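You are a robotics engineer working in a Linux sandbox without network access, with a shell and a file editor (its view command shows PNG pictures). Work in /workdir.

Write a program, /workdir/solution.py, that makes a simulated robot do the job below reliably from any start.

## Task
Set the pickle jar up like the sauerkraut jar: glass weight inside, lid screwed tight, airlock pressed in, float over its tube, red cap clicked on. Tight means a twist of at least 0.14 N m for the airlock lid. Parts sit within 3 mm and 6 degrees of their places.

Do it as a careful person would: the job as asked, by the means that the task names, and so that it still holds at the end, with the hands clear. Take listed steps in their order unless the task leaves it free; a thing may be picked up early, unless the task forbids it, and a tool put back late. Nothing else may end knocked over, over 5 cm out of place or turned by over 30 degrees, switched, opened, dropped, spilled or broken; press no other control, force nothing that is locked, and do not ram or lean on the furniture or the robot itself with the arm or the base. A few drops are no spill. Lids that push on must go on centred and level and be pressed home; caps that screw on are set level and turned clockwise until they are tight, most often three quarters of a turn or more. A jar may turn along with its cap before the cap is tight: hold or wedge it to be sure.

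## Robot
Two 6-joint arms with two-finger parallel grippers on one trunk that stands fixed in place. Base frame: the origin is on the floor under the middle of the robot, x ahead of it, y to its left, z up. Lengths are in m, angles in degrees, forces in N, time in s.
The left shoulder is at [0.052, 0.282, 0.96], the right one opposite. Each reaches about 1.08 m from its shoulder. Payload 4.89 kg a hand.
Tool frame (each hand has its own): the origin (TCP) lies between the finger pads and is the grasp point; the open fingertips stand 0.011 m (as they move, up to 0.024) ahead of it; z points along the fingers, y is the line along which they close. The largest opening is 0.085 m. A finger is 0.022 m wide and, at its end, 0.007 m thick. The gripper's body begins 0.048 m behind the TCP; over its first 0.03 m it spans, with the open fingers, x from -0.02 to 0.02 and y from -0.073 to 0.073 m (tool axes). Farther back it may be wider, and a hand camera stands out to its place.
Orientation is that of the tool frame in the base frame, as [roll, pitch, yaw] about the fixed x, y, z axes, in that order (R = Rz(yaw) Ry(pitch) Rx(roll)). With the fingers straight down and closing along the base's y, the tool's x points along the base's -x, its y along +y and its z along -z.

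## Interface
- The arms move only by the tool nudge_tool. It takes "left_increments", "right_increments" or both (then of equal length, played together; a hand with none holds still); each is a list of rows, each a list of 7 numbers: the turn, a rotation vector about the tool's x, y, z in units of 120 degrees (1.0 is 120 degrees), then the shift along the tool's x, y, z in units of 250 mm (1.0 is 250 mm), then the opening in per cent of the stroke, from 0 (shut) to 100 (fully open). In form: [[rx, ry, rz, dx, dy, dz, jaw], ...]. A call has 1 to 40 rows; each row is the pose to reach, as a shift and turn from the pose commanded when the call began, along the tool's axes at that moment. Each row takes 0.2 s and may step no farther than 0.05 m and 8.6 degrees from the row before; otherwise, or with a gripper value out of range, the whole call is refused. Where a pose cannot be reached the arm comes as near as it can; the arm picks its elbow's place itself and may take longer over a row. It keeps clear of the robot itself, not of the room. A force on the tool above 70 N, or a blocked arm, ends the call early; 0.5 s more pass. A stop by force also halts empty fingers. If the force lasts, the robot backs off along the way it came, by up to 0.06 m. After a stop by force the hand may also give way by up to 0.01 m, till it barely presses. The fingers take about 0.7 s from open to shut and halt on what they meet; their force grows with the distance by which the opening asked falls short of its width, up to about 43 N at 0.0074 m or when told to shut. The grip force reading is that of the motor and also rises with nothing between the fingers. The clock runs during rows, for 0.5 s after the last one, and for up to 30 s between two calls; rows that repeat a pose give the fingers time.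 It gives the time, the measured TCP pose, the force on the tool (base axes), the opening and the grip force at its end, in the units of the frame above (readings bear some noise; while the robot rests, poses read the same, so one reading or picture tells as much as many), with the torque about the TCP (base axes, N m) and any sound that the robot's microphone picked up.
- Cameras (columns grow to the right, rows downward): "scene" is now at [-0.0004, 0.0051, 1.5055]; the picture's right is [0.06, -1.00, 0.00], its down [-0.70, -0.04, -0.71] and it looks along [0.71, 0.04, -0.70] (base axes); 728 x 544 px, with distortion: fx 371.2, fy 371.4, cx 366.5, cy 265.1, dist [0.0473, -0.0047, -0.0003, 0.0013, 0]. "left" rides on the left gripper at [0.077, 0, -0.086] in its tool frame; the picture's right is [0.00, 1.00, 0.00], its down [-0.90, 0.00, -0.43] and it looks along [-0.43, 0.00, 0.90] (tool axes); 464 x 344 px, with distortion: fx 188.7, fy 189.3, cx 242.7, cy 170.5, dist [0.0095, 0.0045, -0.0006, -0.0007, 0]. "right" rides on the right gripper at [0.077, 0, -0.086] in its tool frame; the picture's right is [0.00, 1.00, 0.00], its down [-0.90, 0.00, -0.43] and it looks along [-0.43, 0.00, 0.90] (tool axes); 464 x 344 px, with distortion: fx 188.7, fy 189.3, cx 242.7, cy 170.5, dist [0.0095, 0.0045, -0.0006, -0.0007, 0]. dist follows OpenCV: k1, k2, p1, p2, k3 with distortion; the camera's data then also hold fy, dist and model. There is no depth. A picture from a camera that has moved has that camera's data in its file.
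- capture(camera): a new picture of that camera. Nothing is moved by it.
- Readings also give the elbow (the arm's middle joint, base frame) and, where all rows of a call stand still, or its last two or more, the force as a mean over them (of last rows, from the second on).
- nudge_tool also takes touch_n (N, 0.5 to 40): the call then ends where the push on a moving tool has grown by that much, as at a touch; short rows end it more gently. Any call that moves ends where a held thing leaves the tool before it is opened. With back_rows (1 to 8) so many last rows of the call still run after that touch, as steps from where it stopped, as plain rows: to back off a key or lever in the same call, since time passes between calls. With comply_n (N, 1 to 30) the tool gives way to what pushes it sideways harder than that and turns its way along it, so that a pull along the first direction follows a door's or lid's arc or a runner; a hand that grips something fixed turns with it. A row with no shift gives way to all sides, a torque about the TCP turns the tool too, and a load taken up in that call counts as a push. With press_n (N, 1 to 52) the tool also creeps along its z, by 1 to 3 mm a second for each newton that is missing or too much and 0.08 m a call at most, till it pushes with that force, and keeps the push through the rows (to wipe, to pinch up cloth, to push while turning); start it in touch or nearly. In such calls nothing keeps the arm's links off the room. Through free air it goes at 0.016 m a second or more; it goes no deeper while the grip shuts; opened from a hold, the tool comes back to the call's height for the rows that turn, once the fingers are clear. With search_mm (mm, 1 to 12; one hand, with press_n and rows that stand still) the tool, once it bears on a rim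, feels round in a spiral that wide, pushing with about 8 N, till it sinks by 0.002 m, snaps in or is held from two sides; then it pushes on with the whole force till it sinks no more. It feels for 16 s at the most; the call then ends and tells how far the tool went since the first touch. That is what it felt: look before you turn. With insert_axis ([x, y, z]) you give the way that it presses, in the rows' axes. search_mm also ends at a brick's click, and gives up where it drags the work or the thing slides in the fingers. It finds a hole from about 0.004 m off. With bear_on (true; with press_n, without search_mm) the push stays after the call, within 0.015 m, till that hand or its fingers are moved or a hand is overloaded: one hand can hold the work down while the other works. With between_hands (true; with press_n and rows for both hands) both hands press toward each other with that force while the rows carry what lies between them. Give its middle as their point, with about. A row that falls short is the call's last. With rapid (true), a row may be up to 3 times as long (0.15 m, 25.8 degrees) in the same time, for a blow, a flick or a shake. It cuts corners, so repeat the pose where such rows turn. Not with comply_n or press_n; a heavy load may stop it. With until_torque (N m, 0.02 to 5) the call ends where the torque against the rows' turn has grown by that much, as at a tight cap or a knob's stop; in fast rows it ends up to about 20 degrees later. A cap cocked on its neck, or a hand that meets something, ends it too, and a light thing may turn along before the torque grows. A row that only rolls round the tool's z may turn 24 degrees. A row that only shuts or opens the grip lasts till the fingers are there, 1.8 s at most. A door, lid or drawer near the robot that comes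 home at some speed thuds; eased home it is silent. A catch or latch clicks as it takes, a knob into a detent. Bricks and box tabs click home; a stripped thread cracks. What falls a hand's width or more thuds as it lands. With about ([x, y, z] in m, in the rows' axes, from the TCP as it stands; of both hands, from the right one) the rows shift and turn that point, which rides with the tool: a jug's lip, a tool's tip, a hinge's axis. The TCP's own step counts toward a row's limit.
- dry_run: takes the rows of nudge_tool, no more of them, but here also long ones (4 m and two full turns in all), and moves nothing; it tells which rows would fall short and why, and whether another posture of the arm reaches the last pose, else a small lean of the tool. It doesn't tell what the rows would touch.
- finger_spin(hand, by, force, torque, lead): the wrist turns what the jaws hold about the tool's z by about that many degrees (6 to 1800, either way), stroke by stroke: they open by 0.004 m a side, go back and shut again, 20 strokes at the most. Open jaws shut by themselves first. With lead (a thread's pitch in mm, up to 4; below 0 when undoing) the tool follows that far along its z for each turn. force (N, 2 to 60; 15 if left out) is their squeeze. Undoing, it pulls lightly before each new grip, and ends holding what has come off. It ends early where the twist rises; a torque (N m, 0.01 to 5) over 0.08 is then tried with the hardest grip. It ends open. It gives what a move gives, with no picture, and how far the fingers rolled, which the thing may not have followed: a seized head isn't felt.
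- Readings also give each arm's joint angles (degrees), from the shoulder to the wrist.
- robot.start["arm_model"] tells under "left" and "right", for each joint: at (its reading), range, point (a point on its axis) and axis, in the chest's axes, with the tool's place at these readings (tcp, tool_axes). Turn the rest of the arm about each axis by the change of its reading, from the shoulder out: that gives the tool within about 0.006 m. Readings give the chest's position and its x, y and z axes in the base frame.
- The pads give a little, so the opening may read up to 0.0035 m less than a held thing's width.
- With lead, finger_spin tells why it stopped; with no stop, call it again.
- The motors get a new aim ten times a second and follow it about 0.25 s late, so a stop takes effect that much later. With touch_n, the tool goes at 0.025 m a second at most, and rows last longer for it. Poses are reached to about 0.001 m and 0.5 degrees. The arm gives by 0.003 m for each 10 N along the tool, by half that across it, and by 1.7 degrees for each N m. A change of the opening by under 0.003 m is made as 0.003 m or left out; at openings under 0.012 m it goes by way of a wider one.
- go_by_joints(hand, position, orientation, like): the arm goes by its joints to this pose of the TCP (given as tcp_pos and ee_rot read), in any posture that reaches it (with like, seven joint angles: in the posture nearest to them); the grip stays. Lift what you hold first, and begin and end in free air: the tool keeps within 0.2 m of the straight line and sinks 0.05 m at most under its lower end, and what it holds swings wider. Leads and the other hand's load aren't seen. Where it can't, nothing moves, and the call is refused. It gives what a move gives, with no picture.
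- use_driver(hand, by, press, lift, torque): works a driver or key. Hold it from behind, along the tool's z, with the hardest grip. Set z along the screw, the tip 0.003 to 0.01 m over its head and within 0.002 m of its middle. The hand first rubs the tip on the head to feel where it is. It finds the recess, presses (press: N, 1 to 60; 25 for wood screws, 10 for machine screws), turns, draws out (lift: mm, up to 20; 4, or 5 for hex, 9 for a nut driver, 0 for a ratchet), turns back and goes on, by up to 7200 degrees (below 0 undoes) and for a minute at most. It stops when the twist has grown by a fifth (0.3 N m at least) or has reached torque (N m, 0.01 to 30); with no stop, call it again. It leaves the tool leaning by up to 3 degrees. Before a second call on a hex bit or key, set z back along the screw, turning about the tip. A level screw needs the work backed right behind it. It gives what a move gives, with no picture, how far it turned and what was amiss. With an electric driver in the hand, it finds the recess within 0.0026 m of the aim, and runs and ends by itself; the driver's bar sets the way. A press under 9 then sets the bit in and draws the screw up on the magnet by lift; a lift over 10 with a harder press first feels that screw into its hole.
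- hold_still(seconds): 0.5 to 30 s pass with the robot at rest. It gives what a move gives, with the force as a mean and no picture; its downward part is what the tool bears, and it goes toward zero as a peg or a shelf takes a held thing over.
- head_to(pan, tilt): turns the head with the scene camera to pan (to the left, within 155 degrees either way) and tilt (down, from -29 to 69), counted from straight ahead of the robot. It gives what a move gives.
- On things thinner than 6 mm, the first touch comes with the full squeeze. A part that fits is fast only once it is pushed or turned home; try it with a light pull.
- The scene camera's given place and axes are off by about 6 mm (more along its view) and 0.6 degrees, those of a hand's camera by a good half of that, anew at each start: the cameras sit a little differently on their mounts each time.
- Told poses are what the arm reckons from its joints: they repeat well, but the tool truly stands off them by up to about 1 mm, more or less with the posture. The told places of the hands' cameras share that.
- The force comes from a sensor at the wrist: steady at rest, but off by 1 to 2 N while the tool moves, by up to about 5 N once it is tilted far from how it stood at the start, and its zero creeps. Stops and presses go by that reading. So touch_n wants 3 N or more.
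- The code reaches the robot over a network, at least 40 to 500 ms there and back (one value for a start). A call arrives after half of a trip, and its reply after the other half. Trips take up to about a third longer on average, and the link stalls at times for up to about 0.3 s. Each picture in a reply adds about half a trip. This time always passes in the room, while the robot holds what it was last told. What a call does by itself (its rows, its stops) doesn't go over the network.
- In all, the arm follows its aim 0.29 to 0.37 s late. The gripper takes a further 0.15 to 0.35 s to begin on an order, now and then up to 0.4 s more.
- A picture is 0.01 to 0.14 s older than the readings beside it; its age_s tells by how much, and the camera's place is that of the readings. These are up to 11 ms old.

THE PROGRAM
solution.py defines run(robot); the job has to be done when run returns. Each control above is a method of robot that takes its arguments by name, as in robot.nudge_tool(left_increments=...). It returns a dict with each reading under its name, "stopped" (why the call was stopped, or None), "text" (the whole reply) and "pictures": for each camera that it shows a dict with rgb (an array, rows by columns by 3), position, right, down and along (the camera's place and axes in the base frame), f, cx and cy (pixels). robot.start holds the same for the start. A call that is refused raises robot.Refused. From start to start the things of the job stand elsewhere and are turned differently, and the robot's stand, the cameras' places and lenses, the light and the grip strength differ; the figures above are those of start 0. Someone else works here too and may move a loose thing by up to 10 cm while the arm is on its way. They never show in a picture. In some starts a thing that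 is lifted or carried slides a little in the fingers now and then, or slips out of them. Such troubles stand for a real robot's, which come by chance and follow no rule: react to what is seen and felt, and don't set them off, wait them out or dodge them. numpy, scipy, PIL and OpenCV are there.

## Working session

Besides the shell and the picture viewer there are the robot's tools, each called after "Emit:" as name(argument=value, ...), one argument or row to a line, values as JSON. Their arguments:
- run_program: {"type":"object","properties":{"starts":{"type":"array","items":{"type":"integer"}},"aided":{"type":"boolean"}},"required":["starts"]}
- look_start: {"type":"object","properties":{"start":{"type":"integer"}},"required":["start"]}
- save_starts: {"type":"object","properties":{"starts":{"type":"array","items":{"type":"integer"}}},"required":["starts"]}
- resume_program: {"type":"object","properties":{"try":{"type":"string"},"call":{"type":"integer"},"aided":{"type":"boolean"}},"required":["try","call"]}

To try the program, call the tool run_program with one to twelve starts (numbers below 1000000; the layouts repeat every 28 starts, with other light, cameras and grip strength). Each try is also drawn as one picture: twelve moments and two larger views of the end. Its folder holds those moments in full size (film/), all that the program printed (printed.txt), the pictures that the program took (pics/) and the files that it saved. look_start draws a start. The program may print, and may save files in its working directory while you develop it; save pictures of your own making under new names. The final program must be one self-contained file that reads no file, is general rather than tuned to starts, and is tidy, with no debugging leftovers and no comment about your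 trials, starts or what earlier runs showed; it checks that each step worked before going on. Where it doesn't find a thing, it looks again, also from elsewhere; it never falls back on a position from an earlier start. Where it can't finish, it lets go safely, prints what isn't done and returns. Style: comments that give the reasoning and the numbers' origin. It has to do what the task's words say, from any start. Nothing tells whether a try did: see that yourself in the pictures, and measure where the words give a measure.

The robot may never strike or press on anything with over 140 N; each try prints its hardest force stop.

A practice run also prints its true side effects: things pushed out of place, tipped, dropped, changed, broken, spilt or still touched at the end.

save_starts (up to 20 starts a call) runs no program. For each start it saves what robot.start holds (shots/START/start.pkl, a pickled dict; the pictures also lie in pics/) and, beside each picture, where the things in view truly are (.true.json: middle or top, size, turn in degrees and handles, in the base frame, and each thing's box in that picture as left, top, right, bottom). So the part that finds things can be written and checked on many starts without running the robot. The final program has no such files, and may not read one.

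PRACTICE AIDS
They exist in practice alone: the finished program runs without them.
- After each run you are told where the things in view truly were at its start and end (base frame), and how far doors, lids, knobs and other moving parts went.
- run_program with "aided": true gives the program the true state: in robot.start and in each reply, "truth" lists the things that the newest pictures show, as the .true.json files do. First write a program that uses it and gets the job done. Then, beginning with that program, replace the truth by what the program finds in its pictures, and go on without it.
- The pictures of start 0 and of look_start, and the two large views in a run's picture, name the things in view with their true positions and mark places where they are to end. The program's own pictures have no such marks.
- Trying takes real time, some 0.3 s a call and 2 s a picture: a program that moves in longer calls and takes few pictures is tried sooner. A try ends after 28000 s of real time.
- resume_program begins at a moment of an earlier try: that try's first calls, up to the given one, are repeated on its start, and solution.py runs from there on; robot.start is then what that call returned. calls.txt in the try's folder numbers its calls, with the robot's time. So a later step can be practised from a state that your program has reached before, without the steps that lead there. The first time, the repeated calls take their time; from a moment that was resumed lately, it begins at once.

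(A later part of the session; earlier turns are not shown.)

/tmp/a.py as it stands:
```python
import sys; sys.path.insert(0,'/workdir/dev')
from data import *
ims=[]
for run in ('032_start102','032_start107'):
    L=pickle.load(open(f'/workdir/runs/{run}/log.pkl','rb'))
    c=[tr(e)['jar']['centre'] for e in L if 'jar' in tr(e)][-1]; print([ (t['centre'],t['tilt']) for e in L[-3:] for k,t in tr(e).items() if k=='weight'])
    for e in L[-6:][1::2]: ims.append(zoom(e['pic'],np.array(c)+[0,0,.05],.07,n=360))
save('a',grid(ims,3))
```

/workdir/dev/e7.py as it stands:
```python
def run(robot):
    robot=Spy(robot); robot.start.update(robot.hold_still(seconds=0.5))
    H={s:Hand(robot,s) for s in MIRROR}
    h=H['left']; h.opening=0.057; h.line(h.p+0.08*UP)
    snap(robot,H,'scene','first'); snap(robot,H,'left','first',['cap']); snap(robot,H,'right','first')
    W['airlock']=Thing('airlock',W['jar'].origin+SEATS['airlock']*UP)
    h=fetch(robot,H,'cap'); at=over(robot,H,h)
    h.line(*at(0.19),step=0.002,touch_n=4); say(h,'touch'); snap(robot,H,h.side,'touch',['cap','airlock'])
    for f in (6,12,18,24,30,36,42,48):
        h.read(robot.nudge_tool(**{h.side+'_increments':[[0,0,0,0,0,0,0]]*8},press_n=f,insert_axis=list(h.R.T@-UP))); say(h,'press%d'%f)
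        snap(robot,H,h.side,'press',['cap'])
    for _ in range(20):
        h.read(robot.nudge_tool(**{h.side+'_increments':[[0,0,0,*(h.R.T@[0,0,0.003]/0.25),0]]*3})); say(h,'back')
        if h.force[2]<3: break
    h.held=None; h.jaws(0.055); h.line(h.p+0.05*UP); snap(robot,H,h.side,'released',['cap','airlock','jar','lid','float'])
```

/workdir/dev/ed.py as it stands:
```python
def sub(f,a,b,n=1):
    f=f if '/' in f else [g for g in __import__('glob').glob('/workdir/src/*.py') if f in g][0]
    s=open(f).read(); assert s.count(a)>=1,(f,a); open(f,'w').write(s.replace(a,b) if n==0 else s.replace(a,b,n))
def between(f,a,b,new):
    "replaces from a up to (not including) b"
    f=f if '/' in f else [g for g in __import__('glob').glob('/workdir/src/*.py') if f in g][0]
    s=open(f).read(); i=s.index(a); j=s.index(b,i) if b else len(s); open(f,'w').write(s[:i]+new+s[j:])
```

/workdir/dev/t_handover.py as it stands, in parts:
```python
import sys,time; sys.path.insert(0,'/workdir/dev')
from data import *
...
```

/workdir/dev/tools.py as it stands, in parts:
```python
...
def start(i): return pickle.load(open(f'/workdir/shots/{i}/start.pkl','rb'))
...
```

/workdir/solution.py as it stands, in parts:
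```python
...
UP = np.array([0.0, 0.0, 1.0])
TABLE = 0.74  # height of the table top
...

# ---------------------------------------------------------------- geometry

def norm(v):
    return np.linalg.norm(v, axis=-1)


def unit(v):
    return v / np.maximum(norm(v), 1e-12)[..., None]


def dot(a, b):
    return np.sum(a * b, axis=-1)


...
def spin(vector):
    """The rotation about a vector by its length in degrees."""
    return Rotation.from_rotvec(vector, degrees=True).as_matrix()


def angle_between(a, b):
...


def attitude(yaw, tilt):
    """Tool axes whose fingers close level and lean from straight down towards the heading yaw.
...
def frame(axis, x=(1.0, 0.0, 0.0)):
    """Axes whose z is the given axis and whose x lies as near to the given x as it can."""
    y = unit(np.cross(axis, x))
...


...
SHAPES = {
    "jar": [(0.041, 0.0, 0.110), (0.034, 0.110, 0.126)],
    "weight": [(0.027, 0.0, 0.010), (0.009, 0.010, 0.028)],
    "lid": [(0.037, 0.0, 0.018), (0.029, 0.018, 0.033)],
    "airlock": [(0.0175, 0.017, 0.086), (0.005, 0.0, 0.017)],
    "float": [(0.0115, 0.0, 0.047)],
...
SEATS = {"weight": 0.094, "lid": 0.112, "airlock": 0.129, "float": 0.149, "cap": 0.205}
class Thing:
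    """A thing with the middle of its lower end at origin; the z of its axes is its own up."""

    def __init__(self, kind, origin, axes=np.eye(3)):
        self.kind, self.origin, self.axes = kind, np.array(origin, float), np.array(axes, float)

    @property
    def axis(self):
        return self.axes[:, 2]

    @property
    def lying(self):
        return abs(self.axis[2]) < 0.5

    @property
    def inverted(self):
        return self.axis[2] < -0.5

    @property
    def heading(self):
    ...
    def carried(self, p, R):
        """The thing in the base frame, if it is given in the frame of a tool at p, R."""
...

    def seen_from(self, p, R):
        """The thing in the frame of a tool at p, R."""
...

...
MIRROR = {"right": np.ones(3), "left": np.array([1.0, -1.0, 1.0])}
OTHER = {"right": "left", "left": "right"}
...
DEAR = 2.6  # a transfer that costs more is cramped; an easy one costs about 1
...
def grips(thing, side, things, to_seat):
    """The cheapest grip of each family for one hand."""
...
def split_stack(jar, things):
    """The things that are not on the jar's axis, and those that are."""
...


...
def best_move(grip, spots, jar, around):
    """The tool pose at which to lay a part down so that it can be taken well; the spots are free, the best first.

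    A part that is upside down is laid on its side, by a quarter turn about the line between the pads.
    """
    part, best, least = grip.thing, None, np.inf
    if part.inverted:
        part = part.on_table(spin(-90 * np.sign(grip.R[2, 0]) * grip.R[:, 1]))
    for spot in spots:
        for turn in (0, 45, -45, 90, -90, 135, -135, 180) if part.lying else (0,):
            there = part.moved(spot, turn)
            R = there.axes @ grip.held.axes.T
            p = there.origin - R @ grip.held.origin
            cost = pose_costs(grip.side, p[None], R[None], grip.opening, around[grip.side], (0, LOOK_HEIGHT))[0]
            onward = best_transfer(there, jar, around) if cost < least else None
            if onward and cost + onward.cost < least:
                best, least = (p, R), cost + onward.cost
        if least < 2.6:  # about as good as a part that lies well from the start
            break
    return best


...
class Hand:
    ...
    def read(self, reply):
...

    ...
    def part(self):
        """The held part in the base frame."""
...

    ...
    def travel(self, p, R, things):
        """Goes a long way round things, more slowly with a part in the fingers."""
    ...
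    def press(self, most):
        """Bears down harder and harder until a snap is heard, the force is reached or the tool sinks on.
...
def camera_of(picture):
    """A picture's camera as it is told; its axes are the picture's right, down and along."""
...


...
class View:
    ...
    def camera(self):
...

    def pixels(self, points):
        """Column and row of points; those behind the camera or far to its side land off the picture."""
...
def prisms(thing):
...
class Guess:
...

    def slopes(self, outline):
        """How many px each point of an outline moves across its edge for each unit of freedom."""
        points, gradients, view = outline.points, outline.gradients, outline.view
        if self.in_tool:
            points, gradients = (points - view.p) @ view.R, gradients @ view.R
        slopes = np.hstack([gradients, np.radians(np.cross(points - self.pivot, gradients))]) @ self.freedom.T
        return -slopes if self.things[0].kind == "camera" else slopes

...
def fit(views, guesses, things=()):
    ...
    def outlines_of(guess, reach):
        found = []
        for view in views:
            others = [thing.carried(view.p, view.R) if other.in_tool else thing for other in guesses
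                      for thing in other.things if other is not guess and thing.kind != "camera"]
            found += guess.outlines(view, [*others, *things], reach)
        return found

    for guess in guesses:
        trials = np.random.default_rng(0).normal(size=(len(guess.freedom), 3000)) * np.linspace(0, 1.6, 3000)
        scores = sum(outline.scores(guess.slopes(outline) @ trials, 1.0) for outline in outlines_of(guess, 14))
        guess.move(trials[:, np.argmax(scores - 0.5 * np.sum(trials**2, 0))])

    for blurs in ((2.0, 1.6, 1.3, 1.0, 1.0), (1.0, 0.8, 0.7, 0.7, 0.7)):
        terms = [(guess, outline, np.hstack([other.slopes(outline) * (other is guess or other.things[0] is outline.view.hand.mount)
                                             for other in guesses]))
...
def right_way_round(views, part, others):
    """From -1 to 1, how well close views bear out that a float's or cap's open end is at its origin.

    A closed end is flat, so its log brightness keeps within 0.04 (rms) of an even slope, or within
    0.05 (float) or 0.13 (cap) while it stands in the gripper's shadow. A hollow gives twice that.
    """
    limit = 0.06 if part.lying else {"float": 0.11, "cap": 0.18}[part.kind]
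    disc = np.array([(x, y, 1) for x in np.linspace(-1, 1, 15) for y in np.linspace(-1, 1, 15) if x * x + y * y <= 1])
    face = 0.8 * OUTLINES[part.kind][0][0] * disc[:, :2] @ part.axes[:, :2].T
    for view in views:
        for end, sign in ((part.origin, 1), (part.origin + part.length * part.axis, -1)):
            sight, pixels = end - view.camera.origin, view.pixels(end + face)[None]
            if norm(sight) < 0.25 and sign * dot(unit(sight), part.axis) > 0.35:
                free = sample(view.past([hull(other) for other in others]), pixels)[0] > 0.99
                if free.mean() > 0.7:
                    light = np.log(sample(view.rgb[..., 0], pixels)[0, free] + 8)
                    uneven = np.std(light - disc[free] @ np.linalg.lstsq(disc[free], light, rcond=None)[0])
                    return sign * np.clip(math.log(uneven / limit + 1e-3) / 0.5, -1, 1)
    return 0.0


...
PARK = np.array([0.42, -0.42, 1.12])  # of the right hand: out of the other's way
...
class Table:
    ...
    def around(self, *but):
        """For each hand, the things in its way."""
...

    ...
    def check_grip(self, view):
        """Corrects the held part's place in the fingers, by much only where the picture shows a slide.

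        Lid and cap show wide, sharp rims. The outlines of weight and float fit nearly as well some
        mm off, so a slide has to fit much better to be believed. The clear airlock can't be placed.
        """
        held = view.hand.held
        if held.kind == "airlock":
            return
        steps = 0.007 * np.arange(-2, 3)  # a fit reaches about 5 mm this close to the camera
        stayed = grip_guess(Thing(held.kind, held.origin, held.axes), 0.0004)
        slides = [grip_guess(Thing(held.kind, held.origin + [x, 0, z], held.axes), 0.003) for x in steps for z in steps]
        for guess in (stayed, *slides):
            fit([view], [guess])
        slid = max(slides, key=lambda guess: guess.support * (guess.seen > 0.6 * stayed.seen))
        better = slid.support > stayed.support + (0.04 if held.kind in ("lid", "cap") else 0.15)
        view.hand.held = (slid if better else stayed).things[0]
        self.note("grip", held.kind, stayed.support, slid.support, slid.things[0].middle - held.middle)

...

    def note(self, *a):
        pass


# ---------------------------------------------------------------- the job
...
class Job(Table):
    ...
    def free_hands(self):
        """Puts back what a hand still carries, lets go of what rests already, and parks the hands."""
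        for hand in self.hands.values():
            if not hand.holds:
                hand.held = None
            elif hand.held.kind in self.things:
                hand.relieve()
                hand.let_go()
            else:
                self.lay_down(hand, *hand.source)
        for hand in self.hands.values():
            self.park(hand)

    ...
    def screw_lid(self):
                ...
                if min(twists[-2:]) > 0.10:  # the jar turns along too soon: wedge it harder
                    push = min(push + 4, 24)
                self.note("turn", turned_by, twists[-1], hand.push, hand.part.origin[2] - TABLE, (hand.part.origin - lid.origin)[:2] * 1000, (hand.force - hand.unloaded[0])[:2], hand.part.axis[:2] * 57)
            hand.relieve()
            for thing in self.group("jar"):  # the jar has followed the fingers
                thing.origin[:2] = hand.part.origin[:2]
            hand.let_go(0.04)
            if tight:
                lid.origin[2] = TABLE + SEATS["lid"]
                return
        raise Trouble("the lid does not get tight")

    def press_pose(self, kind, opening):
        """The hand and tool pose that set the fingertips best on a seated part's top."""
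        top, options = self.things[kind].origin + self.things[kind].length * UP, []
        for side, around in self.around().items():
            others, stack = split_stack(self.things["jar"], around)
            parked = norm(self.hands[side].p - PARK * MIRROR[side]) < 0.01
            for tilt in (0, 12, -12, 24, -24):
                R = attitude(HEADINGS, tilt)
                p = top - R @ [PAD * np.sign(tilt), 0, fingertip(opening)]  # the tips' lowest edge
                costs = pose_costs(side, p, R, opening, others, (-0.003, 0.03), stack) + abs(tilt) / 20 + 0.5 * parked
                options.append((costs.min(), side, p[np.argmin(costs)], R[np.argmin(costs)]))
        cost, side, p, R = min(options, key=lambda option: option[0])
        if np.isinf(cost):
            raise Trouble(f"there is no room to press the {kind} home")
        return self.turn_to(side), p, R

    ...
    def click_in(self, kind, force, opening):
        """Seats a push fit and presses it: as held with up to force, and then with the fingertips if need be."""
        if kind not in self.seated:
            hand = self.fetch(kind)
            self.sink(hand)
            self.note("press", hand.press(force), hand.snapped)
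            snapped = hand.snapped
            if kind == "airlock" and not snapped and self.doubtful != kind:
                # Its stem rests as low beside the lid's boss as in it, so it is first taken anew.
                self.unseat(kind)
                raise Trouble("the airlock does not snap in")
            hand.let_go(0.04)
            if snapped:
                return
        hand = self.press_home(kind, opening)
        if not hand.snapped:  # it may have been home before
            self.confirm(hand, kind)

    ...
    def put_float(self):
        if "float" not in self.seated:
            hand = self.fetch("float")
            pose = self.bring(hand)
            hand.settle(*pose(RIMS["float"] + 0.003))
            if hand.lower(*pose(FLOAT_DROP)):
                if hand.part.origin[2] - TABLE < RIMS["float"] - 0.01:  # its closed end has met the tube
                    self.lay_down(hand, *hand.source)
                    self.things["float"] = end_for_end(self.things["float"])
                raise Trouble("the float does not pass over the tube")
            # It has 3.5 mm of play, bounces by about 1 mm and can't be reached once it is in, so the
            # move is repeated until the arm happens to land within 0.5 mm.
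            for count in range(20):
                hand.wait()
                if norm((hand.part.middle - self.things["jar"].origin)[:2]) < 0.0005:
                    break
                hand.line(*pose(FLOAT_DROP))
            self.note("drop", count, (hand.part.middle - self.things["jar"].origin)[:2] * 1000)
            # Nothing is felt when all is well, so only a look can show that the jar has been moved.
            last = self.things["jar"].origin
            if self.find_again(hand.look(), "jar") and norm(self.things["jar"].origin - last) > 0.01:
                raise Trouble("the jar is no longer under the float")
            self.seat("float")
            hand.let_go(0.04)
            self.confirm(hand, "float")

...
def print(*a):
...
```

```bash
cd /workdir && cp -r src /tmp/src_040 && cat > /tmp/e1.py <<'EOF'
import sys; sys.path.insert(0,'/workdir/dev')
from ed import *
sub('job','''        for hand in self.hands.values():
            if not hand.holds:
                hand.held = None
''','''        for hand in self.hands.values():
            if hand.held and not hand.holds:  # a part that slipped may be caught again by a narrower piece
                hand.read(self.robot.hold_still(seconds=1))
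                if hand.gap > 0.004:
                    hand.width = hand.gap
            if not hand.holds:
                hand.held = None
''')
sub('table','(0.04 if held.kind in ("lid", "cap") else 0.15)','(0.08 if held.kind in ("lid", "cap") else 0.15)')
sub('job','''            self.note("press", hand.press(force), hand.snapped)
''','''            hand.press(force)
            self.note("press", hand.snapped)
''')
sub('job','for count in range(20):','for _ in range(20):')
sub('job','self.note("drop", count, ','self.note("drop", ')
EOF
python3 /tmp/e1.py
cat > dev/build.py <<'EOF'
"builds the final program: the sources without the logging hooks"
import glob,re,ast
s=''.join(open(f).read() for f in sorted(glob.glob('/workdir/src/*.py')))
s=s.replace('''
    def note(self, *a):
        pass
''','')
s=''.join(l for l in s.splitlines(True) if not re.match(r'\s*self\.(note\(|merit =)',l))
s=s.rstrip('\n')+'\n'
ast.parse(s); assert 'note(' not in s and '.merit' not in s
open('/workdir/solution.py','w').write(s)
print(len(s.splitlines()),'lines')
EOF
python3 dev/build.py; awk 'length>120{print FILENAME":"FNR": "length}' src/*.py | wc -l;  awk 'length>120 && !/self.note/{print FILENAME":"FNR": "$0}' src/*.py; sed -n 1,26p src/30_plan.py | tail -8
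```

```text
1817 lines
16
src/30_plan.py:90:     R = frame(thing.axis, UP) @ attitude(np.array([0, 7, -7, 14, -14, 21, -21, 28, -28]) + (180 if tilt > 0 else 0), tilt)
src/30_plan.py:114:             poses += [(p - (0.010 + width / 8) * unit(R[..., 2] * [1, 1, 0]), R) for p, R in (poses[0], poses[1], poses[-1])]
src/30_plan.py:219:     R = np.concatenate([attitude(headings, tilt) @ spin(roll * UP) for tilt in (50, 70, 90, 110) for roll in range(0, 360, 45)])
src/30_plan.py:221:         for taking in sorted(grips(Thing("lid", [*spot[:2], TABLE]), side, around[side], True), key=lambda option: option.cost):
src/30_plan.py:296:     zones = [Thing("moved jar", max((part.origin + part.length * UP for part in split_stack(jar, things)[1]), key=lambda top: top[2]))
src/40_hand.py:13:         self.told_mount, self.mount = (camera_of(robot.start["pictures"][side]).seen_from(self.p, self.R) for _ in range(2))
src/55_fit.py:74:         self.gradients = np.stack([dot(view.pixels(self.points + 1e-5 * e) - pixels, across) for e in np.eye(3)], -1) / 1e-5
src/55_fit.py:84:         self.offsets = steps[2:-2] + peak * self.STEP * (after - before) / np.maximum(2 * (2 * here - before - after), 1e-9)
src/55_fit.py:132:         own = [piece for thing in self.things for piece in prisms(thing.carried(view.p, view.R) if self.in_tool else thing)]
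src/55_fit.py:164:         terms = [(guess, outline, np.hstack([other.slopes(outline) * (other is guess or other.things[0] is outline.view.hand.mount)
src/60_find.py:16:     a, b = (x - np.clip(np.median(x[table]) - usual, -0.1, 0.1) for x, usual in ((red - green, 0.24), (green - blue, 0.35)))
src/60_find.py:80:     return np.hypot(x, y) - max([radius for radius, low, high in SHAPES[thing.kind] if low <= z.mean() <= high], default=-1)
src/60_find.py:164:                     amount, seen = (cv2.filter2D(image, -1, mask / mask.sum(), borderType=cv2.BORDER_CONSTANT) for image in images)
src/65_table.py:51:             hand.travel(PARK * MIRROR[hand.side], attitude(0, 0), [*self.things.values(), self.hands[OTHER[hand.side]].bulk])
src/65_table.py:133:         return norm(self.things[kind].origin - last.origin) > 0.006 or angle_between(self.things[kind].axis, last.axis) > 6
DEAR = 2.6  # a transfer that costs more is cramped; an easy one costs about 1


class Grip:
    """One way to take a part: hand, tool pose, the part's width there and the opening on the way."""

    def __init__(self, side, p, R, width, opening, thing, cost):
        self.side, self.p, self.R, self.width, self.opening = side, p, R, width, opening
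```

```bash
cd /workdir && cat > /tmp/e2.py <<'EOF'
import sys; sys.path.insert(0,'/workdir/dev')
from ed import *
sub('plan','''    R = frame(thing.axis, UP) @ attitude(np.array([0, 7, -7, 14, -14, 21, -21, 28, -28]) + (180 if tilt > 0 else 0), tilt)
''','''    rolls = np.array([0, 7, -7, 14, -14, 21, -21, 28, -28])
    R = frame(thing.axis, UP) @ attitude(rolls + (180 if tilt > 0 else 0), tilt)
''')
sub('plan','''            poses += [(p - (0.010 + width / 8) * unit(R[..., 2] * [1, 1, 0]), R) for p, R in (poses[0], poses[1], poses[-1])]
''','''            poses += [(p - (0.010 + width / 8) * unit(R[..., 2] * [1, 1, 0]), R)
                      for p, R in (poses[0], poses[1], poses[-1])]
''')
sub('plan','''    R = np.concatenate([attitude(headings, tilt) @ spin(roll * UP) for tilt in (50, 70, 90, 110) for roll in range(0, 360, 45)])
''','''    R = np.concatenate([attitude(headings, tilt) @ spin(roll * UP)
                        for tilt in (50, 70, 90, 110) for roll in range(0, 360, 45)])
''')
sub('plan','''        for taking in sorted(grips(Thing("lid", [*spot[:2], TABLE]), side, around[side], True), key=lambda option: option.cost):
''','''        takings = grips(Thing("lid", [*spot[:2], TABLE]), side, around[side], True)
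        for taking in sorted(takings, key=lambda option: option.cost):
''')
sub('plan','''    zones = [Thing("moved jar", max((part.origin + part.length * UP for part in split_stack(jar, things)[1]), key=lambda top: top[2]))
             for jar in things if jar.kind == "jar"]
''','''    stacks = [split_stack(jar, things)[1] for jar in things if jar.kind == "jar"]
    zones = [Thing("moved jar", max((part.top for part in stack), key=lambda top: top[2])) for stack in stacks]
''')
sub('geometry','''    @property
    def waist(self):''','''    @property
    def top(self):
        return self.origin + self.axis * self.length

    @property
    def waist(self):''')
sub('job','top, options = self.things[kind].origin + self.things[kind].length * UP, []','top, options = self.things[kind].top, []')
sub('find','((part.origin, 1), (part.origin + part.length * part.axis, -1))','((part.origin, 1), (part.top, -1))')
sub('hand','''        self.told_mount, self.mount = (camera_of(robot.start["pictures"][side]).seen_from(self.p, self.R) for _ in range(2))
''','''        camera = camera_of(robot.start["pictures"][side])
        self.told_mount = camera.seen_from(self.p, self.R)
        self.mount = camera.seen_from(self.p, self.R)  # the survey corrects this one
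''')
sub('fit','''        self.gradients = np.stack([dot(view.pixels(self.points + 1e-5 * e) - pixels, across) for e in np.eye(3)], -1) / 1e-5
''','''        self.gradients = np.stack([dot(view.pixels(self.points + 1e-5 * e) - pixels, across) / 1e-5
                                   for e in np.eye(3)], -1)
''')
sub('fit','''        self.offsets = steps[2:-2] + peak * self.STEP * (after - before) / np.maximum(2 * (2 * here - before - after), 1e-9)
''','''        vertex = (after - before) / np.maximum(2 * (2 * here - before - after), 1e-9)  # of a parabola through them
        self.offsets = steps[2:-2] + peak * self.STEP * vertex
''')
sub('fit','''        own = [piece for thing in self.things for piece in prisms(thing.carried(view.p, view.R) if self.in_tool else thing)]
''','''        own = [piece for thing in self.as_in(view) for piece in prisms(thing)]
''')
sub('fit','''    def slopes(self, outline):''','''    def as_in(self, view):
        """Its things in the base frame at the time of a view."""
        return [thing.carried(view.p, view.R) if self.in_tool else thing for thing in self.things]

    def slopes(self, outline):''')
sub('fit','''            others = [thing.carried(view.p, view.R) if other.in_tool else thing for other in guesses
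                      for thing in other.things if other is not guess and thing.kind != "camera"]
''','''            others = [thing for other in guesses if other is not guess
                      for thing in other.as_in(view) if thing.kind != "camera"]
''')
sub('fit','''        terms = [(guess, outline, np.hstack([other.slopes(outline) * (other is guess or other.things[0] is outline.view.hand.mount)
                                             for other in guesses]))
                 for guess in guesses for outline in outlines_of(guess, 5)]
''','''        terms = [(guess, outline, joint_slopes(guess, outline))
                 for guess in guesses for outline in outlines_of(guess, 5)]
''')
sub('fit','''        return found

    for guess in guesses:
        trials''','''        return found

    def joint_slopes(guess, outline):
        """Of all the guesses, an outline moves with its own and with that of the camera that sees it."""
        return np.hstack([other.slopes(outline) * (other is guess or other.things[0] is outline.view.hand.mount)
                          for other in guesses])

    for guess in guesses:
        trials''')
sub('find','''    a, b = (x - np.clip(np.median(x[table]) - usual, -0.1, 0.1) for x, usual in ((red - green, 0.24), (green - blue, 0.35)))
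''','''    a, b = (x - np.clip(np.median(x[table]) - usual, -0.1, 0.1)
            for x, usual in ((red - green, 0.24), (green - blue, 0.35)))
''')
sub('find','''    return np.hypot(x, y) - max([radius for radius, low, high in SHAPES[thing.kind] if low <= z.mean() <= high], default=-1)
''','''    radii = [radius for radius, low, high in SHAPES[thing.kind] if low <= z.mean() <= high]
    return np.hypot(x, y) - max(radii, default=-1)
''')
sub('find','''                    amount, seen = (cv2.filter2D(image, -1, mask / mask.sum(), borderType=cv2.BORDER_CONSTANT) for image in images)
''','''                    amount, seen = (cv2.filter2D(image, -1, mask / mask.sum(), borderType=cv2.BORDER_CONSTANT)
                                    for image in images)
''')
sub('table','''            hand.travel(PARK * MIRROR[hand.side], attitude(0, 0), [*self.things.values(), self.hands[OTHER[hand.side]].bulk])
''','''            other = self.hands[OTHER[hand.side]]
            hand.travel(PARK * MIRROR[hand.side], attitude(0, 0), [*self.things.values(), other.bulk])
''')
sub('table','''        return norm(self.things[kind].origin - last.origin) > 0.006 or angle_between(self.things[kind].axis, last.axis) > 6
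''','''        now = self.things[kind]
        return norm(now.origin - last.origin) > 0.006 or angle_between(now.axis, last.axis) > 6
''')
sub('plan','if least < 2.6:  # about','if least < DEAR:  # about')
EOF
python3 /tmp/e2.py; python3 dev/build.py; awk 'length>120{print FILENAME":"FNR": "$0}' solution.py
cat > dev/unused.py <<'EOF'
import ast,re,collections
s=open('/workdir/solution.py').read(); t=ast.parse(s)
defs=set()
for n in ast.walk(t):
    if isinstance(n,(ast.FunctionDef,ast.ClassDef)): defs.add(n.name)
    if isinstance(n,ast.Name) and isinstance(n.ctx,ast.Store): defs.add(n.id)
    if isinstance(n,ast.Attribute) and isinstance(n.ctx,ast.Store): defs.add(n.attr)
    if isinstance(n,ast.alias): defs.add(n.asname or n.name)
loads=collections.Counter()
for n in ast.walk(t):
    if isinstance(n,ast.Name) and isinstance(n.ctx,ast.Load): loads[n.id]+=1
    if isinstance(n,ast.Attribute) and isinstance(n.ctx,ast.Load): loads[n.attr]+=1
print('never loaded:',sorted(d for d in defs if not loads[d]))
for f in ast.walk(t):
    if isinstance(f,ast.FunctionDef):
        st={n.id for n in ast.walk(f) if isinstance(n,ast.Name) and isinstance(n.ctx,ast.Store)}|{a.arg for a in f.args.args}
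        ld={n.id for n in ast.walk(f) if isinstance(n,ast.Name) and isinstance(n.ctx,ast.Load)}
        u=st-ld-{'_','self'}
        if u: print(f.name,u)
import builtins
known=defs|set(dir(builtins))|{a.arg for f in ast.walk(t) if isinstance(f,(ast.FunctionDef,ast.Lambda)) for a in f.args.args+([f.args.vararg] if f.args.vararg else [])+([f.args.kwarg] if f.args.kwarg else [])}|{'trouble'}
print('undefined:',{n.id for n in ast.walk(t) if isinstance(n,ast.Name)}-known)
EOF
python3 dev/unused.py; grep -n -i -E "start|trial|run[s ]|earlier|test" solution.py | head -50
```

```text
1842 lines
never loaded: ['_', '__init__']
undefined: set()
168:                run = STAND_DEPTH - side * top_x
195:# From robot.start["arm_model"], for the right arm; the left one is its mirror image.
210:    """Joint angles (elbow up, as at the start) for tool poses; NaN where there are none."""
379:    The vertical runs through the middle of the pads' square ends, which gives a long line of
512:        if least < DEAR:  # about as good as a part that lies well from the start
576:                run = (first + np.arange(len(easy))) % len(easy)
587:def leg(side, start, end, step):
588:    """Tool poses from start to end: a straight line, turning as the joints would, eased at both ends."""
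589:    (p0, R0), (p1, R1) = start, end
600:def route(side, start, goal, gap, things, held=None):
601:    """The corners of the cheapest clear way from start to goal, through raised and drawn-in poses."""
612:    nodes = [start, goal]
613:    for p, R in (start, goal):
627:            return 0.0 if nodes[b][1] is start[1] and norm((nodes[b][0] - start[0])[:2]) == 0 else np.inf
663:    """One arm: its latest readings, the part it holds (in the tool frame) and its basic moves."""
669:        self.read(robot.start)
672:        camera = camera_of(robot.start["pictures"][side])
782:        fingers can't run away under such steps.
784:        self.snapped, start = False, self.p[2]
786:            if self.snapped or self.push > most or start - self.p[2] > 0.005:
932:    def __init__(self, view, starts, ends, free, reach):
934:        lengths = norm(view.pixels(ends) - view.pixels(starts))
937:        starts, ends = np.repeat(starts, counts, 0), np.repeat(ends, counts, 0)
938:        self.points = starts + shares * (ends - starts)
940:        along = unit(view.pixels(self.points + 1e-5 * unit(ends - starts)) - pixels)
1039:        trials = np.random.default_rng(0).normal(size=(len(guess.freedom), 3000)) * np.linspace(0, 1.6, 3000)
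1040:        scores = sum(outline.scores(guess.slopes(outline) @ trials, 1.0) for outline in outlines_of(guess, 14))
1041:        guess.move(trials[:, np.argmax(scores - 0.5 * np.sum(trials**2, 0))])
1184:    """How far spots are inside a convex polygon whose corners run counterclockwise."""
1441:        """Finds a thing anew in a view that passes a further test: from where the hand is, else from over it."""
1695:        The thread runs with 0.04 N m and gets tight after about a turn and a quarter. Bearing
```

```bash
cd /workdir && head -20 dev/t_end.py; echo ----; cat dev/brief.py; ls; ls dev
```

```text
import sys; sys.path.insert(0,'/workdir/dev')
from data import *
for kind,base,z in (('float','airlock',.913),('weight','jar',.848)):
    print(kind); F=[]
    for name,L in logs(sys.argv[1]):
        seq=[]
        for e in L:
            T=tr(e)
            if kind in T and ('jar' in T) and abs(T[kind]['centre'][2]-z)<.002:
                d=(np.array(T[kind]['centre'])-T['jar']['centre'])[:2]*1e3; seq.append((int(round(d[0])),int(round(d[1])),T[kind]['tilt']))
        if seq:
            F.append(np.hypot(*seq[-1][:2])); u=[s for i,s in enumerate(seq) if i==0 or s!=seq[i-1]]
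            if F[-1]>1.9: print('  ',name,u)
    print(np.sort(F).round(1))
print([t for e in L for t in e['truth'] if 'float' in t['name']][-1])
----
import sys,glob,re
for d in sorted(glob.glob(f'/workdir/runs/{sys.argv[1]}_*'),key=lambda d:int(d.split('start')[1])):
    try: L=[re.sub(r'\s+',' ',l.strip()) for l in open(d+'/out.txt')]
    except OSError: continue
    W=[l.split()+['']*3 for l in L]; turns=[w[2:] for w in W if w[1]=='turn']; out=[]
    if turns: out.append('lid %s tw %.2f'%(turns[-1][0],float(turns[-1][1])))
    for k in('weight','lid','airlock','cap'):
        n=sum(w[1:3]==['probe',k] for w in W)
        if n>1: out.append(f'{k}x{n}')
    for l,w in zip(L,W):
        if w[1] in('turn','probe','gripped','grip','press','SURVEY') or (w[1] in('ERR','HELD') and 'BIG' not in l) or (w[1] in('look','survey') and '()' not in l) or 'heard: snap' in l or (w[1]=='pressed' and w[5]=='True'): continue
        out.append(l.replace('PRINT ','').replace('The pickle jar is set up.','OK')[:150])
    print(d.split('_')[-1],' | '.join(out)[:int(sys.argv[2]) if len(sys.argv)>2 else 700])
__pycache__
dev
e0r.npy
kin0.py
m1.py
mont.py
out.txt
pics
runs
shots
solution.py
src
start0
summ.py
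v
aided.py
base.py
brief.py
build.py
data.py
e1.py
e10.py
e11.py
e2.py
e3.py
e4.py
e5.py
e6.py
e7.py
e8.py
e9.py
ed.py
exp.py
faults.py
fixed.py
meas.py
resume.py
survey.py
survey2.py
t_after.py
t_bias.py
t_close.py
t_drop.py
t_drop2.py
t_drop3.py
t_end.py
t_fallen.py
t_find.py
t_grip.py
t_handover.py
t_held.py
t_lidz.py
t_look.py
t_mouth.py
t_plan.py
t_pose.py
t_relay.py
t_res.py
t_rims.py
t_sits.py
t_slide.py
t_slips.py
t_stem.py
t_table.py
t_wide.py
t_wt.py
t_zone.py
tipover.py
tools.py
trace.py
unused.py
v_one.py
why.py
```

Emit:
run_program(
  starts=[132,133,134,135,136,137,138,139,140,141,142,143],
)

```text
start 132: the program ran to its end; ended at 624 s after 283 calls; force stops 0; side effects: none; picture: runs/041_start132/film.png
truly, at the start (base frame, m): pickle jar middle [0.678, -0.062, 0.803], turned -21.0 degrees; glass weight middle [0.904, 0.031, 0.754], turned 50.0 degrees; airlock float middle [0.832, 0.085, 0.763], turned 175.0 degrees; airlock lid middle [0.678, 0.174, 0.757], turned -21.0 degrees; airlock middle [0.798, -0.182, 0.757], turned -79.0 degrees; airlock cap middle [0.609, -0.157, 0.746], turned 94.0 degrees; drying block middle [0.736, -0.187, 0.754], turned -90.0 degrees
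truly, at the end (base frame, m): pickle jar middle [0.679, -0.057, 0.803], turned -32.0 degrees; glass weight middle [0.679, -0.057, 0.848], turned 8.0 degrees; airlock float middle [0.679, -0.056, 0.913], turned 159.0 degrees; airlock lid middle [0.679, -0.057, 0.869], turned -143.0 degrees; airlock middle [0.679, -0.057, 0.911], turned 140.0 degrees; airlock cap middle [0.679, -0.057, 0.951], turned 104.0 degrees
The pickle jar is set up.

start 133: the program ran to its end; ended at 486 s after 266 calls; force stops 0; side effects: none; picture: runs/041_start133/film.png
truly, at the start (base frame, m): pickle jar middle [0.728, 0.165, 0.803], turned 97.0 degrees; glass weight middle [1.023, 0.193, 0.754], turned -6.0 degrees; airlock float middle [0.835, 0.069, 0.763], turned -179.0 degrees; airlock lid middle [0.769, 0.292, 0.757], turned 0.0 degrees; airlock middle [0.872, 0.146, 0.757], turned 21.0 degrees; airlock cap middle [0.959, 0.069, 0.746], turned 152.0 degrees; drying block middle [0.89, -0.05, 0.754], turned -90.0 degrees
truly, at the end (base frame, m): pickle jar middle [0.732, 0.16, 0.803], turned 82.0 degrees; glass weight middle [0.732, 0.159, 0.848], turned -11.0 degrees; airlock float middle [0.732, 0.16, 0.913], turned 171.0 degrees; airlock lid middle [0.732, 0.16, 0.869], turned -125.0 degrees; airlock middle [0.732, 0.16, 0.911], turned -177.0 degrees; airlock cap middle [0.732, 0.16, 0.951], turned 162.0 degrees
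The pickle jar is set up.

start 134: the program ran to its end; ended at 489 s after 256 calls; force stops 0; side effects: none; picture: runs/041_start134/film.png
truly, at the start (base frame, m): pickle jar middle [0.796, 0.106, 0.803], turned -93.0 degrees; glass weight middle [0.841, 0.198, 0.754], turned -170.0 degrees; airlock float middle [0.82, 0.276, 0.763], turned 152.0 degrees; airlock lid middle [1.026, 0.149, 0.757], turned -2.0 degrees; airlock middle [0.707, -0.004, 0.757], turned -153.0 degrees; airlock cap middle [0.976, 0.012, 0.746], turned 141.0 degrees; drying block middle [0.89, 0.0, 0.754], turned -90.0 degrees
truly, at the end (base frame, m): pickle jar middle [0.796, 0.105, 0.803], turned -98.0 degrees; glass weight middle [0.795, 0.106, 0.848], turned -116.0 degrees; airlock float middle [0.795, 0.105, 0.913], turned 140.0 degrees; airlock lid middle [0.796, 0.105, 0.869], turned -74.0 degrees; airlock middle [0.796, 0.105, 0.911], turned -151.0 degrees; airlock cap middle [0.796, 0.105, 0.951], turned 150.0 degrees
The pickle jar is set up.

start 135: the program ran to its end; ended at 535 s after 273 calls; force stops 0; side effects: none; picture: runs/041_start135/film.png
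truly, at the start (base frame, m): pickle jar middle [0.887, 0.104, 0.803], turned 120.0 degrees; glass weight middle [0.869, 0.26, 0.754], turned 114.0 degrees; airlock float middle [0.71, -0.001, 0.763], turned -125.0 degrees; airlock lid middle [0.754, 0.215, 0.757], turned 29.0 degrees; airlock middle [0.876, -0.041, 0.757], turned -119.0 degrees; airlock cap middle [0.788, -0.102, 0.746], turned -22.0 degrees
truly, at the end (base frame, m): pickle jar middle [0.886, 0.104, 0.803], turned 118.0 degrees; glass weight middle [0.886, 0.104, 0.848], turned 82.0 degrees; airlock float middle [0.886, 0.104, 0.913], turned -120.0 degrees; airlock lid middle [0.886, 0.104, 0.869], turned -62.0 degrees; airlock middle [0.886, 0.104, 0.911], turned 161.0 degrees; airlock cap middle [0.886, 0.104, 0.951], turned -11.0 degrees
The pickle jar is set up.

start 136: the program ran to its end; ended at 622 s after 290 calls; force stops 0; side effects: none; picture: runs/041_start136/film.png
truly, at the start (base frame, m): pickle jar middle [0.723, -0.058, 0.803], turned -138.0 degrees; glass weight middle [0.841, 0.106, 0.754], turned -111.0 degrees; airlock float middle [0.833, 0.267, 0.763], turned 69.0 degrees; airlock lid middle [0.687, 0.104, 0.757], turned -77.0 degrees; airlock middle [0.884, -0.021, 0.757], turned -2.0 degrees; airlock cap middle [0.844, 0.202, 0.746], turned 42.0 degrees
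truly, at the end (base frame, m): pickle jar middle [0.726, -0.06, 0.803], turned 172.0 degrees; glass weight middle [0.726, -0.061, 0.848], turned 175.0 degrees; airlock float middle [0.726, -0.06, 0.913], turned 21.0 degrees; airlock lid middle [0.726, -0.06, 0.869], turned 135.0 degrees; airlock middle [0.726, -0.06, 0.911], turned 163.0 degrees; airlock cap middle [0.726, -0.06, 0.951], turned -5.0 degrees
The pickle jar is set up.

start 137: the program ran to its end; ended at 474 s after 250 calls; force stops 0; side effects: none; picture: runs/041_start137/film.png
truly, at the start (base frame, m): pickle jar middle [0.788, 0.231, 0.803], turned -29.0 degrees; glass weight middle [0.917, 0.068, 0.754], turned 90.0 degrees; airlock float middle [0.749, -0.113, 0.763], turned 49.0 degrees; airlock lid middle [0.814, 0.1, 0.757], turned -112.0 degrees; airlock middle [0.772, -0.023, 0.757], turned -104.0 degrees; airlock cap middle [0.81, -0.095, 0.746], turned 93.0 degrees
truly, at the end (base frame, m): pickle jar middle [0.787, 0.231, 0.803], turned -36.0 degrees; glass weight middle [0.788, 0.231, 0.848], turned 100.0 degrees; airlock float middle [0.787, 0.231, 0.913], turned 81.0 degrees; airlock lid middle [0.787, 0.231, 0.869], turned 177.0 degrees; airlock middle [0.787, 0.231, 0.911], turned -170.0 degrees; airlock cap middle [0.787, 0.231, 0.951], turned 103.0 degrees
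The pickle jar is set up.

start 138: the program ran to its end; ended at 548 s after 287 calls; force stops 0; side effects: none; picture: runs/041_start138/film.png
truly, at the start (base frame, m): pickle jar middle [0.74, 0.141, 0.803], turned 133.0 degrees; glass weight middle [0.635, 0.281, 0.754], turned 137.0 degrees; airlock float middle [0.891, 0.026, 0.763], turned 62.0 degrees; airlock lid middle [0.966, 0.231, 0.757], turned 72.0 degrees; airlock middle [0.62, -0.037, 0.757], turned -105.0 degrees; airlock cap middle [0.794, 0.291, 0.746], turned 57.0 degrees
truly, at the end (base frame, m): pickle jar middle [0.734, 0.147, 0.803], turned 94.0 degrees; glass weight middle [0.734, 0.147, 0.848], turned 88.0 degrees; airlock float middle [0.734, 0.148, 0.913], turned 63.0 degrees; airlock lid middle [0.734, 0.147, 0.869], turned -124.0 degrees; airlock middle [0.734, 0.147, 0.911], turned -156.0 degrees; airlock cap middle [0.734, 0.147, 0.951], turned 6.0 degrees
The pickle jar is set up.

start 139: the program ran to its end; ended at 550 s after 263 calls; force stops 0; side effects: none; picture: runs/041_start139/film.png
truly, at the start (base frame, m): pickle jar middle [0.897, 0.095, 0.803], turned 99.0 degrees; glass weight middle [0.874, 0.235, 0.754], turned 49.0 degrees; airlock float middle [0.674, -0.05, 0.763], turned 90.0 degrees; airlock lid middle [0.759, 0.195, 0.757], turned -133.0 degrees; airlock middle [0.73, -0.079, 0.757], turned -105.0 degrees; airlock cap middle [0.691, 0.066, 0.746], turned 166.0 degrees
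truly, at the end (base frame, m): pickle jar middle [0.898, 0.097, 0.803], turned 94.0 degrees; glass weight middle [0.898, 0.097, 0.848], turned 14.0 degrees; airlock float middle [0.899, 0.097, 0.913], turned 115.0 degrees; airlock lid middle [0.898, 0.097, 0.869], turned 136.0 degrees; airlock middle [0.898, 0.097, 0.911], turned -170.0 degrees; airlock cap middle [0.898, 0.097, 0.951], turned 167.0 degrees
The pickle jar is set up.

start 140: the program ran to its end; ended at 516 s after 252 calls; force stops 0; side effects: none; picture: runs/041_start140/film.png
truly, at the start (base frame, m): pickle jar middle [0.798, 0.128, 0.803], turned -58.0 degrees; glass weight middle [0.663, 0.282, 0.754], turned 21.0 degrees; airlock float middle [0.866, -0.086, 0.763], turned 7.0 degrees; airlock lid middle [0.678, 0.143, 0.757], turned 109.0 degrees; airlock middle [0.64, -0.026, 0.757], turned 10.0 degrees; airlock cap middle [0.627, -0.116, 0.746], turned -49.0 degrees; drying block middle [0.79, -0.05, 0.754], turned -90.0 degrees
truly, at the end (base frame, m): pickle jar middle [0.799, 0.13, 0.803], turned -78.0 degrees; glass weight middle [0.8, 0.132, 0.848], turned -10.0 degrees; airlock float middle [0.8, 0.13, 0.913], turned 25.0 degrees; airlock lid middle [0.799, 0.13, 0.869], turned 40.0 degrees; airlock middle [0.799, 0.13, 0.911], turned -147.0 degrees; airlock cap middle [0.799, 0.13, 0.951], turned -29.0 degrees
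The pickle jar is set up.

start 141: the program ran to its end; ended at 490 s after 267 calls; force stops 0; side effects: none; picture: runs/041_start141/film.png
truly, at the start (base frame, m): pickle jar middle [0.858, -0.04, 0.803], turned 81.0 degrees; glass weight middle [0.996, 0.107, 0.754], turned 117.0 degrees; airlock float middle [0.672, -0.115, 0.763], turned 108.0 degrees; airlock lid middle [0.776, 0.088, 0.757], turned 7.0 degrees; airlock middle [0.689, -0.205, 0.757], turned -31.0 degrees; airlock cap middle [0.737, -0.103, 0.746], turned -32.0 degrees
truly, at the end (base frame, m): pickle jar middle [0.856, -0.044, 0.803], turned 67.0 degrees; glass weight middle [0.856, -0.045, 0.848], turned 93.0 degrees; airlock float middle [0.856, -0.044, 0.913], turned 106.0 degrees; airlock lid middle [0.856, -0.044, 0.869], turned -101.0 degrees; airlock middle [0.856, -0.044, 0.911], turned -163.0 degrees; airlock cap middle [0.856, -0.044, 0.951], turned -22.0 degrees
The pickle jar is set up.

start 142: the program ran to its end; ended at 454 s after 246 calls; force stops 0; side effects: none; picture: runs/041_start142/film.png
truly, at the start (base frame, m): pickle jar middle [0.887, 0.11, 0.803], turned 103.0 degrees; glass weight middle [1.001, 0.18, 0.754], turned -166.0 degrees; airlock float middle [0.901, 0.202, 0.763], turned 113.0 degrees; airlock lid middle [0.791, 0.231, 0.757], turned -127.0 degrees; airlock middle [0.773, -0.02, 0.757], turned 79.0 degrees; airlock cap middle [0.726, 0.079, 0.746], turned -23.0 degrees; chew tower leaflet middle [0.931, 0.58, 0.873], turned 90.0 degrees
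truly, at the end (base frame, m): pickle jar middle [0.888, 0.111, 0.803], turned 85.0 degrees; glass weight middle [0.888, 0.111, 0.848], turned -154.0 degrees; airlock float middle [0.888, 0.111, 0.913], turned 159.0 degrees; airlock lid middle [0.888, 0.111, 0.869], turned 114.0 degrees; airlock middle [0.888, 0.111, 0.911], turned -150.0 degrees; airlock cap middle [0.888, 0.111, 0.951], turned -23.0 degrees
The pickle jar is set up.

start 143: the program ran to its end; ended at 473 s after 265 calls; force stops 0; side effects: none; picture: runs/041_start143/film.png
truly, at the start (base frame, m): pickle jar middle [0.815, 0.112, 0.803], turned 119.0 degrees; glass weight middle [0.893, 0.16, 0.754], turned 124.0 degrees; airlock float middle [0.939, 0.068, 0.763], turned -54.0 degrees; airlock lid middle [0.723, 0.27, 0.757], turned -17.0 degrees; airlock middle [0.842, 0.225, 0.757], turned -79.0 degrees; airlock cap middle [0.759, 0.004, 0.746], turned 143.0 degrees; chew tower leaflet middle [0.931, 0.58, 0.873], turned 90.0 degrees; drying block middle [0.84, 0.0, 0.754], turned -90.0 degrees
truly, at the end (base frame, m): pickle jar middle [0.816, 0.115, 0.803], turned 101.0 degrees; glass weight middle [0.816, 0.114, 0.848], turned -174.0 degrees; airlock float middle [0.816, 0.115, 0.913], turned -80.0 degrees; airlock lid middle [0.816, 0.115, 0.869], turned -135.0 degrees; airlock middle [0.816, 0.115, 0.911], turned 172.0 degrees; airlock cap middle [0.816, 0.115, 0.951], turned 132.0 degrees
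The pickle jar is set up.
```

View /workdir/runs/041_start136/film.png

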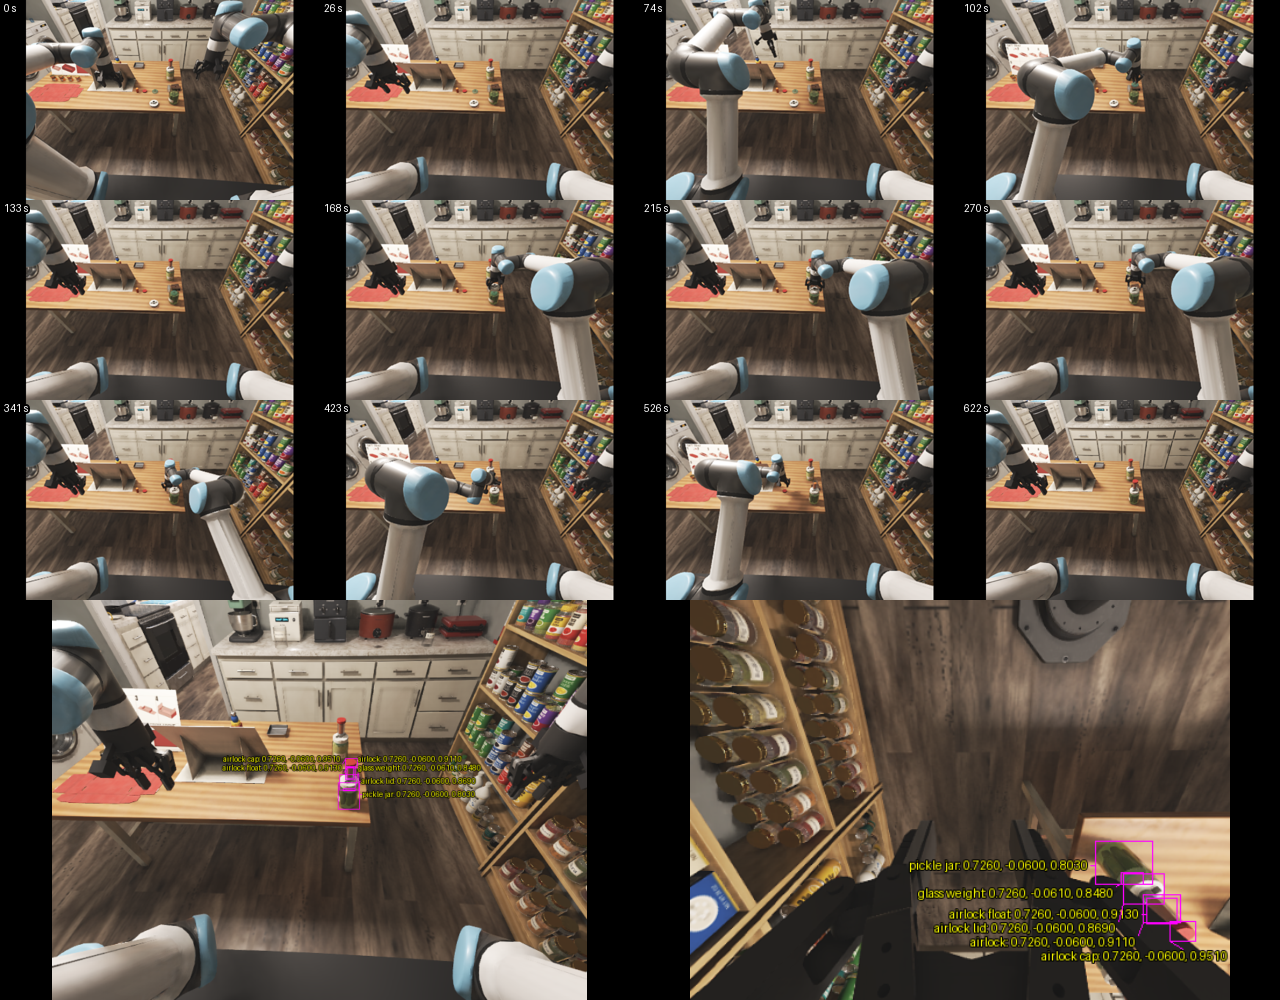

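```bash
cd /workdir && cp solution.py /tmp/solution_041.py && ls runs/041_start136 && cat runs/041_start136/printed.txt && head -5 runs/041_start136/calls.txt | cut -c1-300 && grep -c . runs/041_start136/calls.txt; grep -n "press_n" runs/041_start136/calls.txt | cut -c1-260 | tail -12
```

```text
calls.txt
film
film.png
pics
printed.txt
solution.py
The pickle jar is set up.
1 2.3 s nudge_tool
2 4.2 s nudge_tool
3 5.8 s nudge_tool
4 6.1 s capture
5 8.7 s nudge_tool
290
```

```bash
cd /workdir && cat > /tmp/e3.py <<'EOF'
import sys; sys.path.insert(0,'/workdir/dev')
from ed import *
sub('job','''                lid.origin[2] = TABLE + SEATS["lid"]
                return
''','''                lid.origin[2] = TABLE + SEATS["lid"]
                print(f"The lid is tight: it resists a twist of {twists[-1]:.2f} N m.")
                return
''')
EOF
python3 /tmp/e3.py; cat src/*.py dev/trace.py > solution.py; python3 -c "import ast;ast.parse(open('solution.py').read())"
```

```text
(no output)
```

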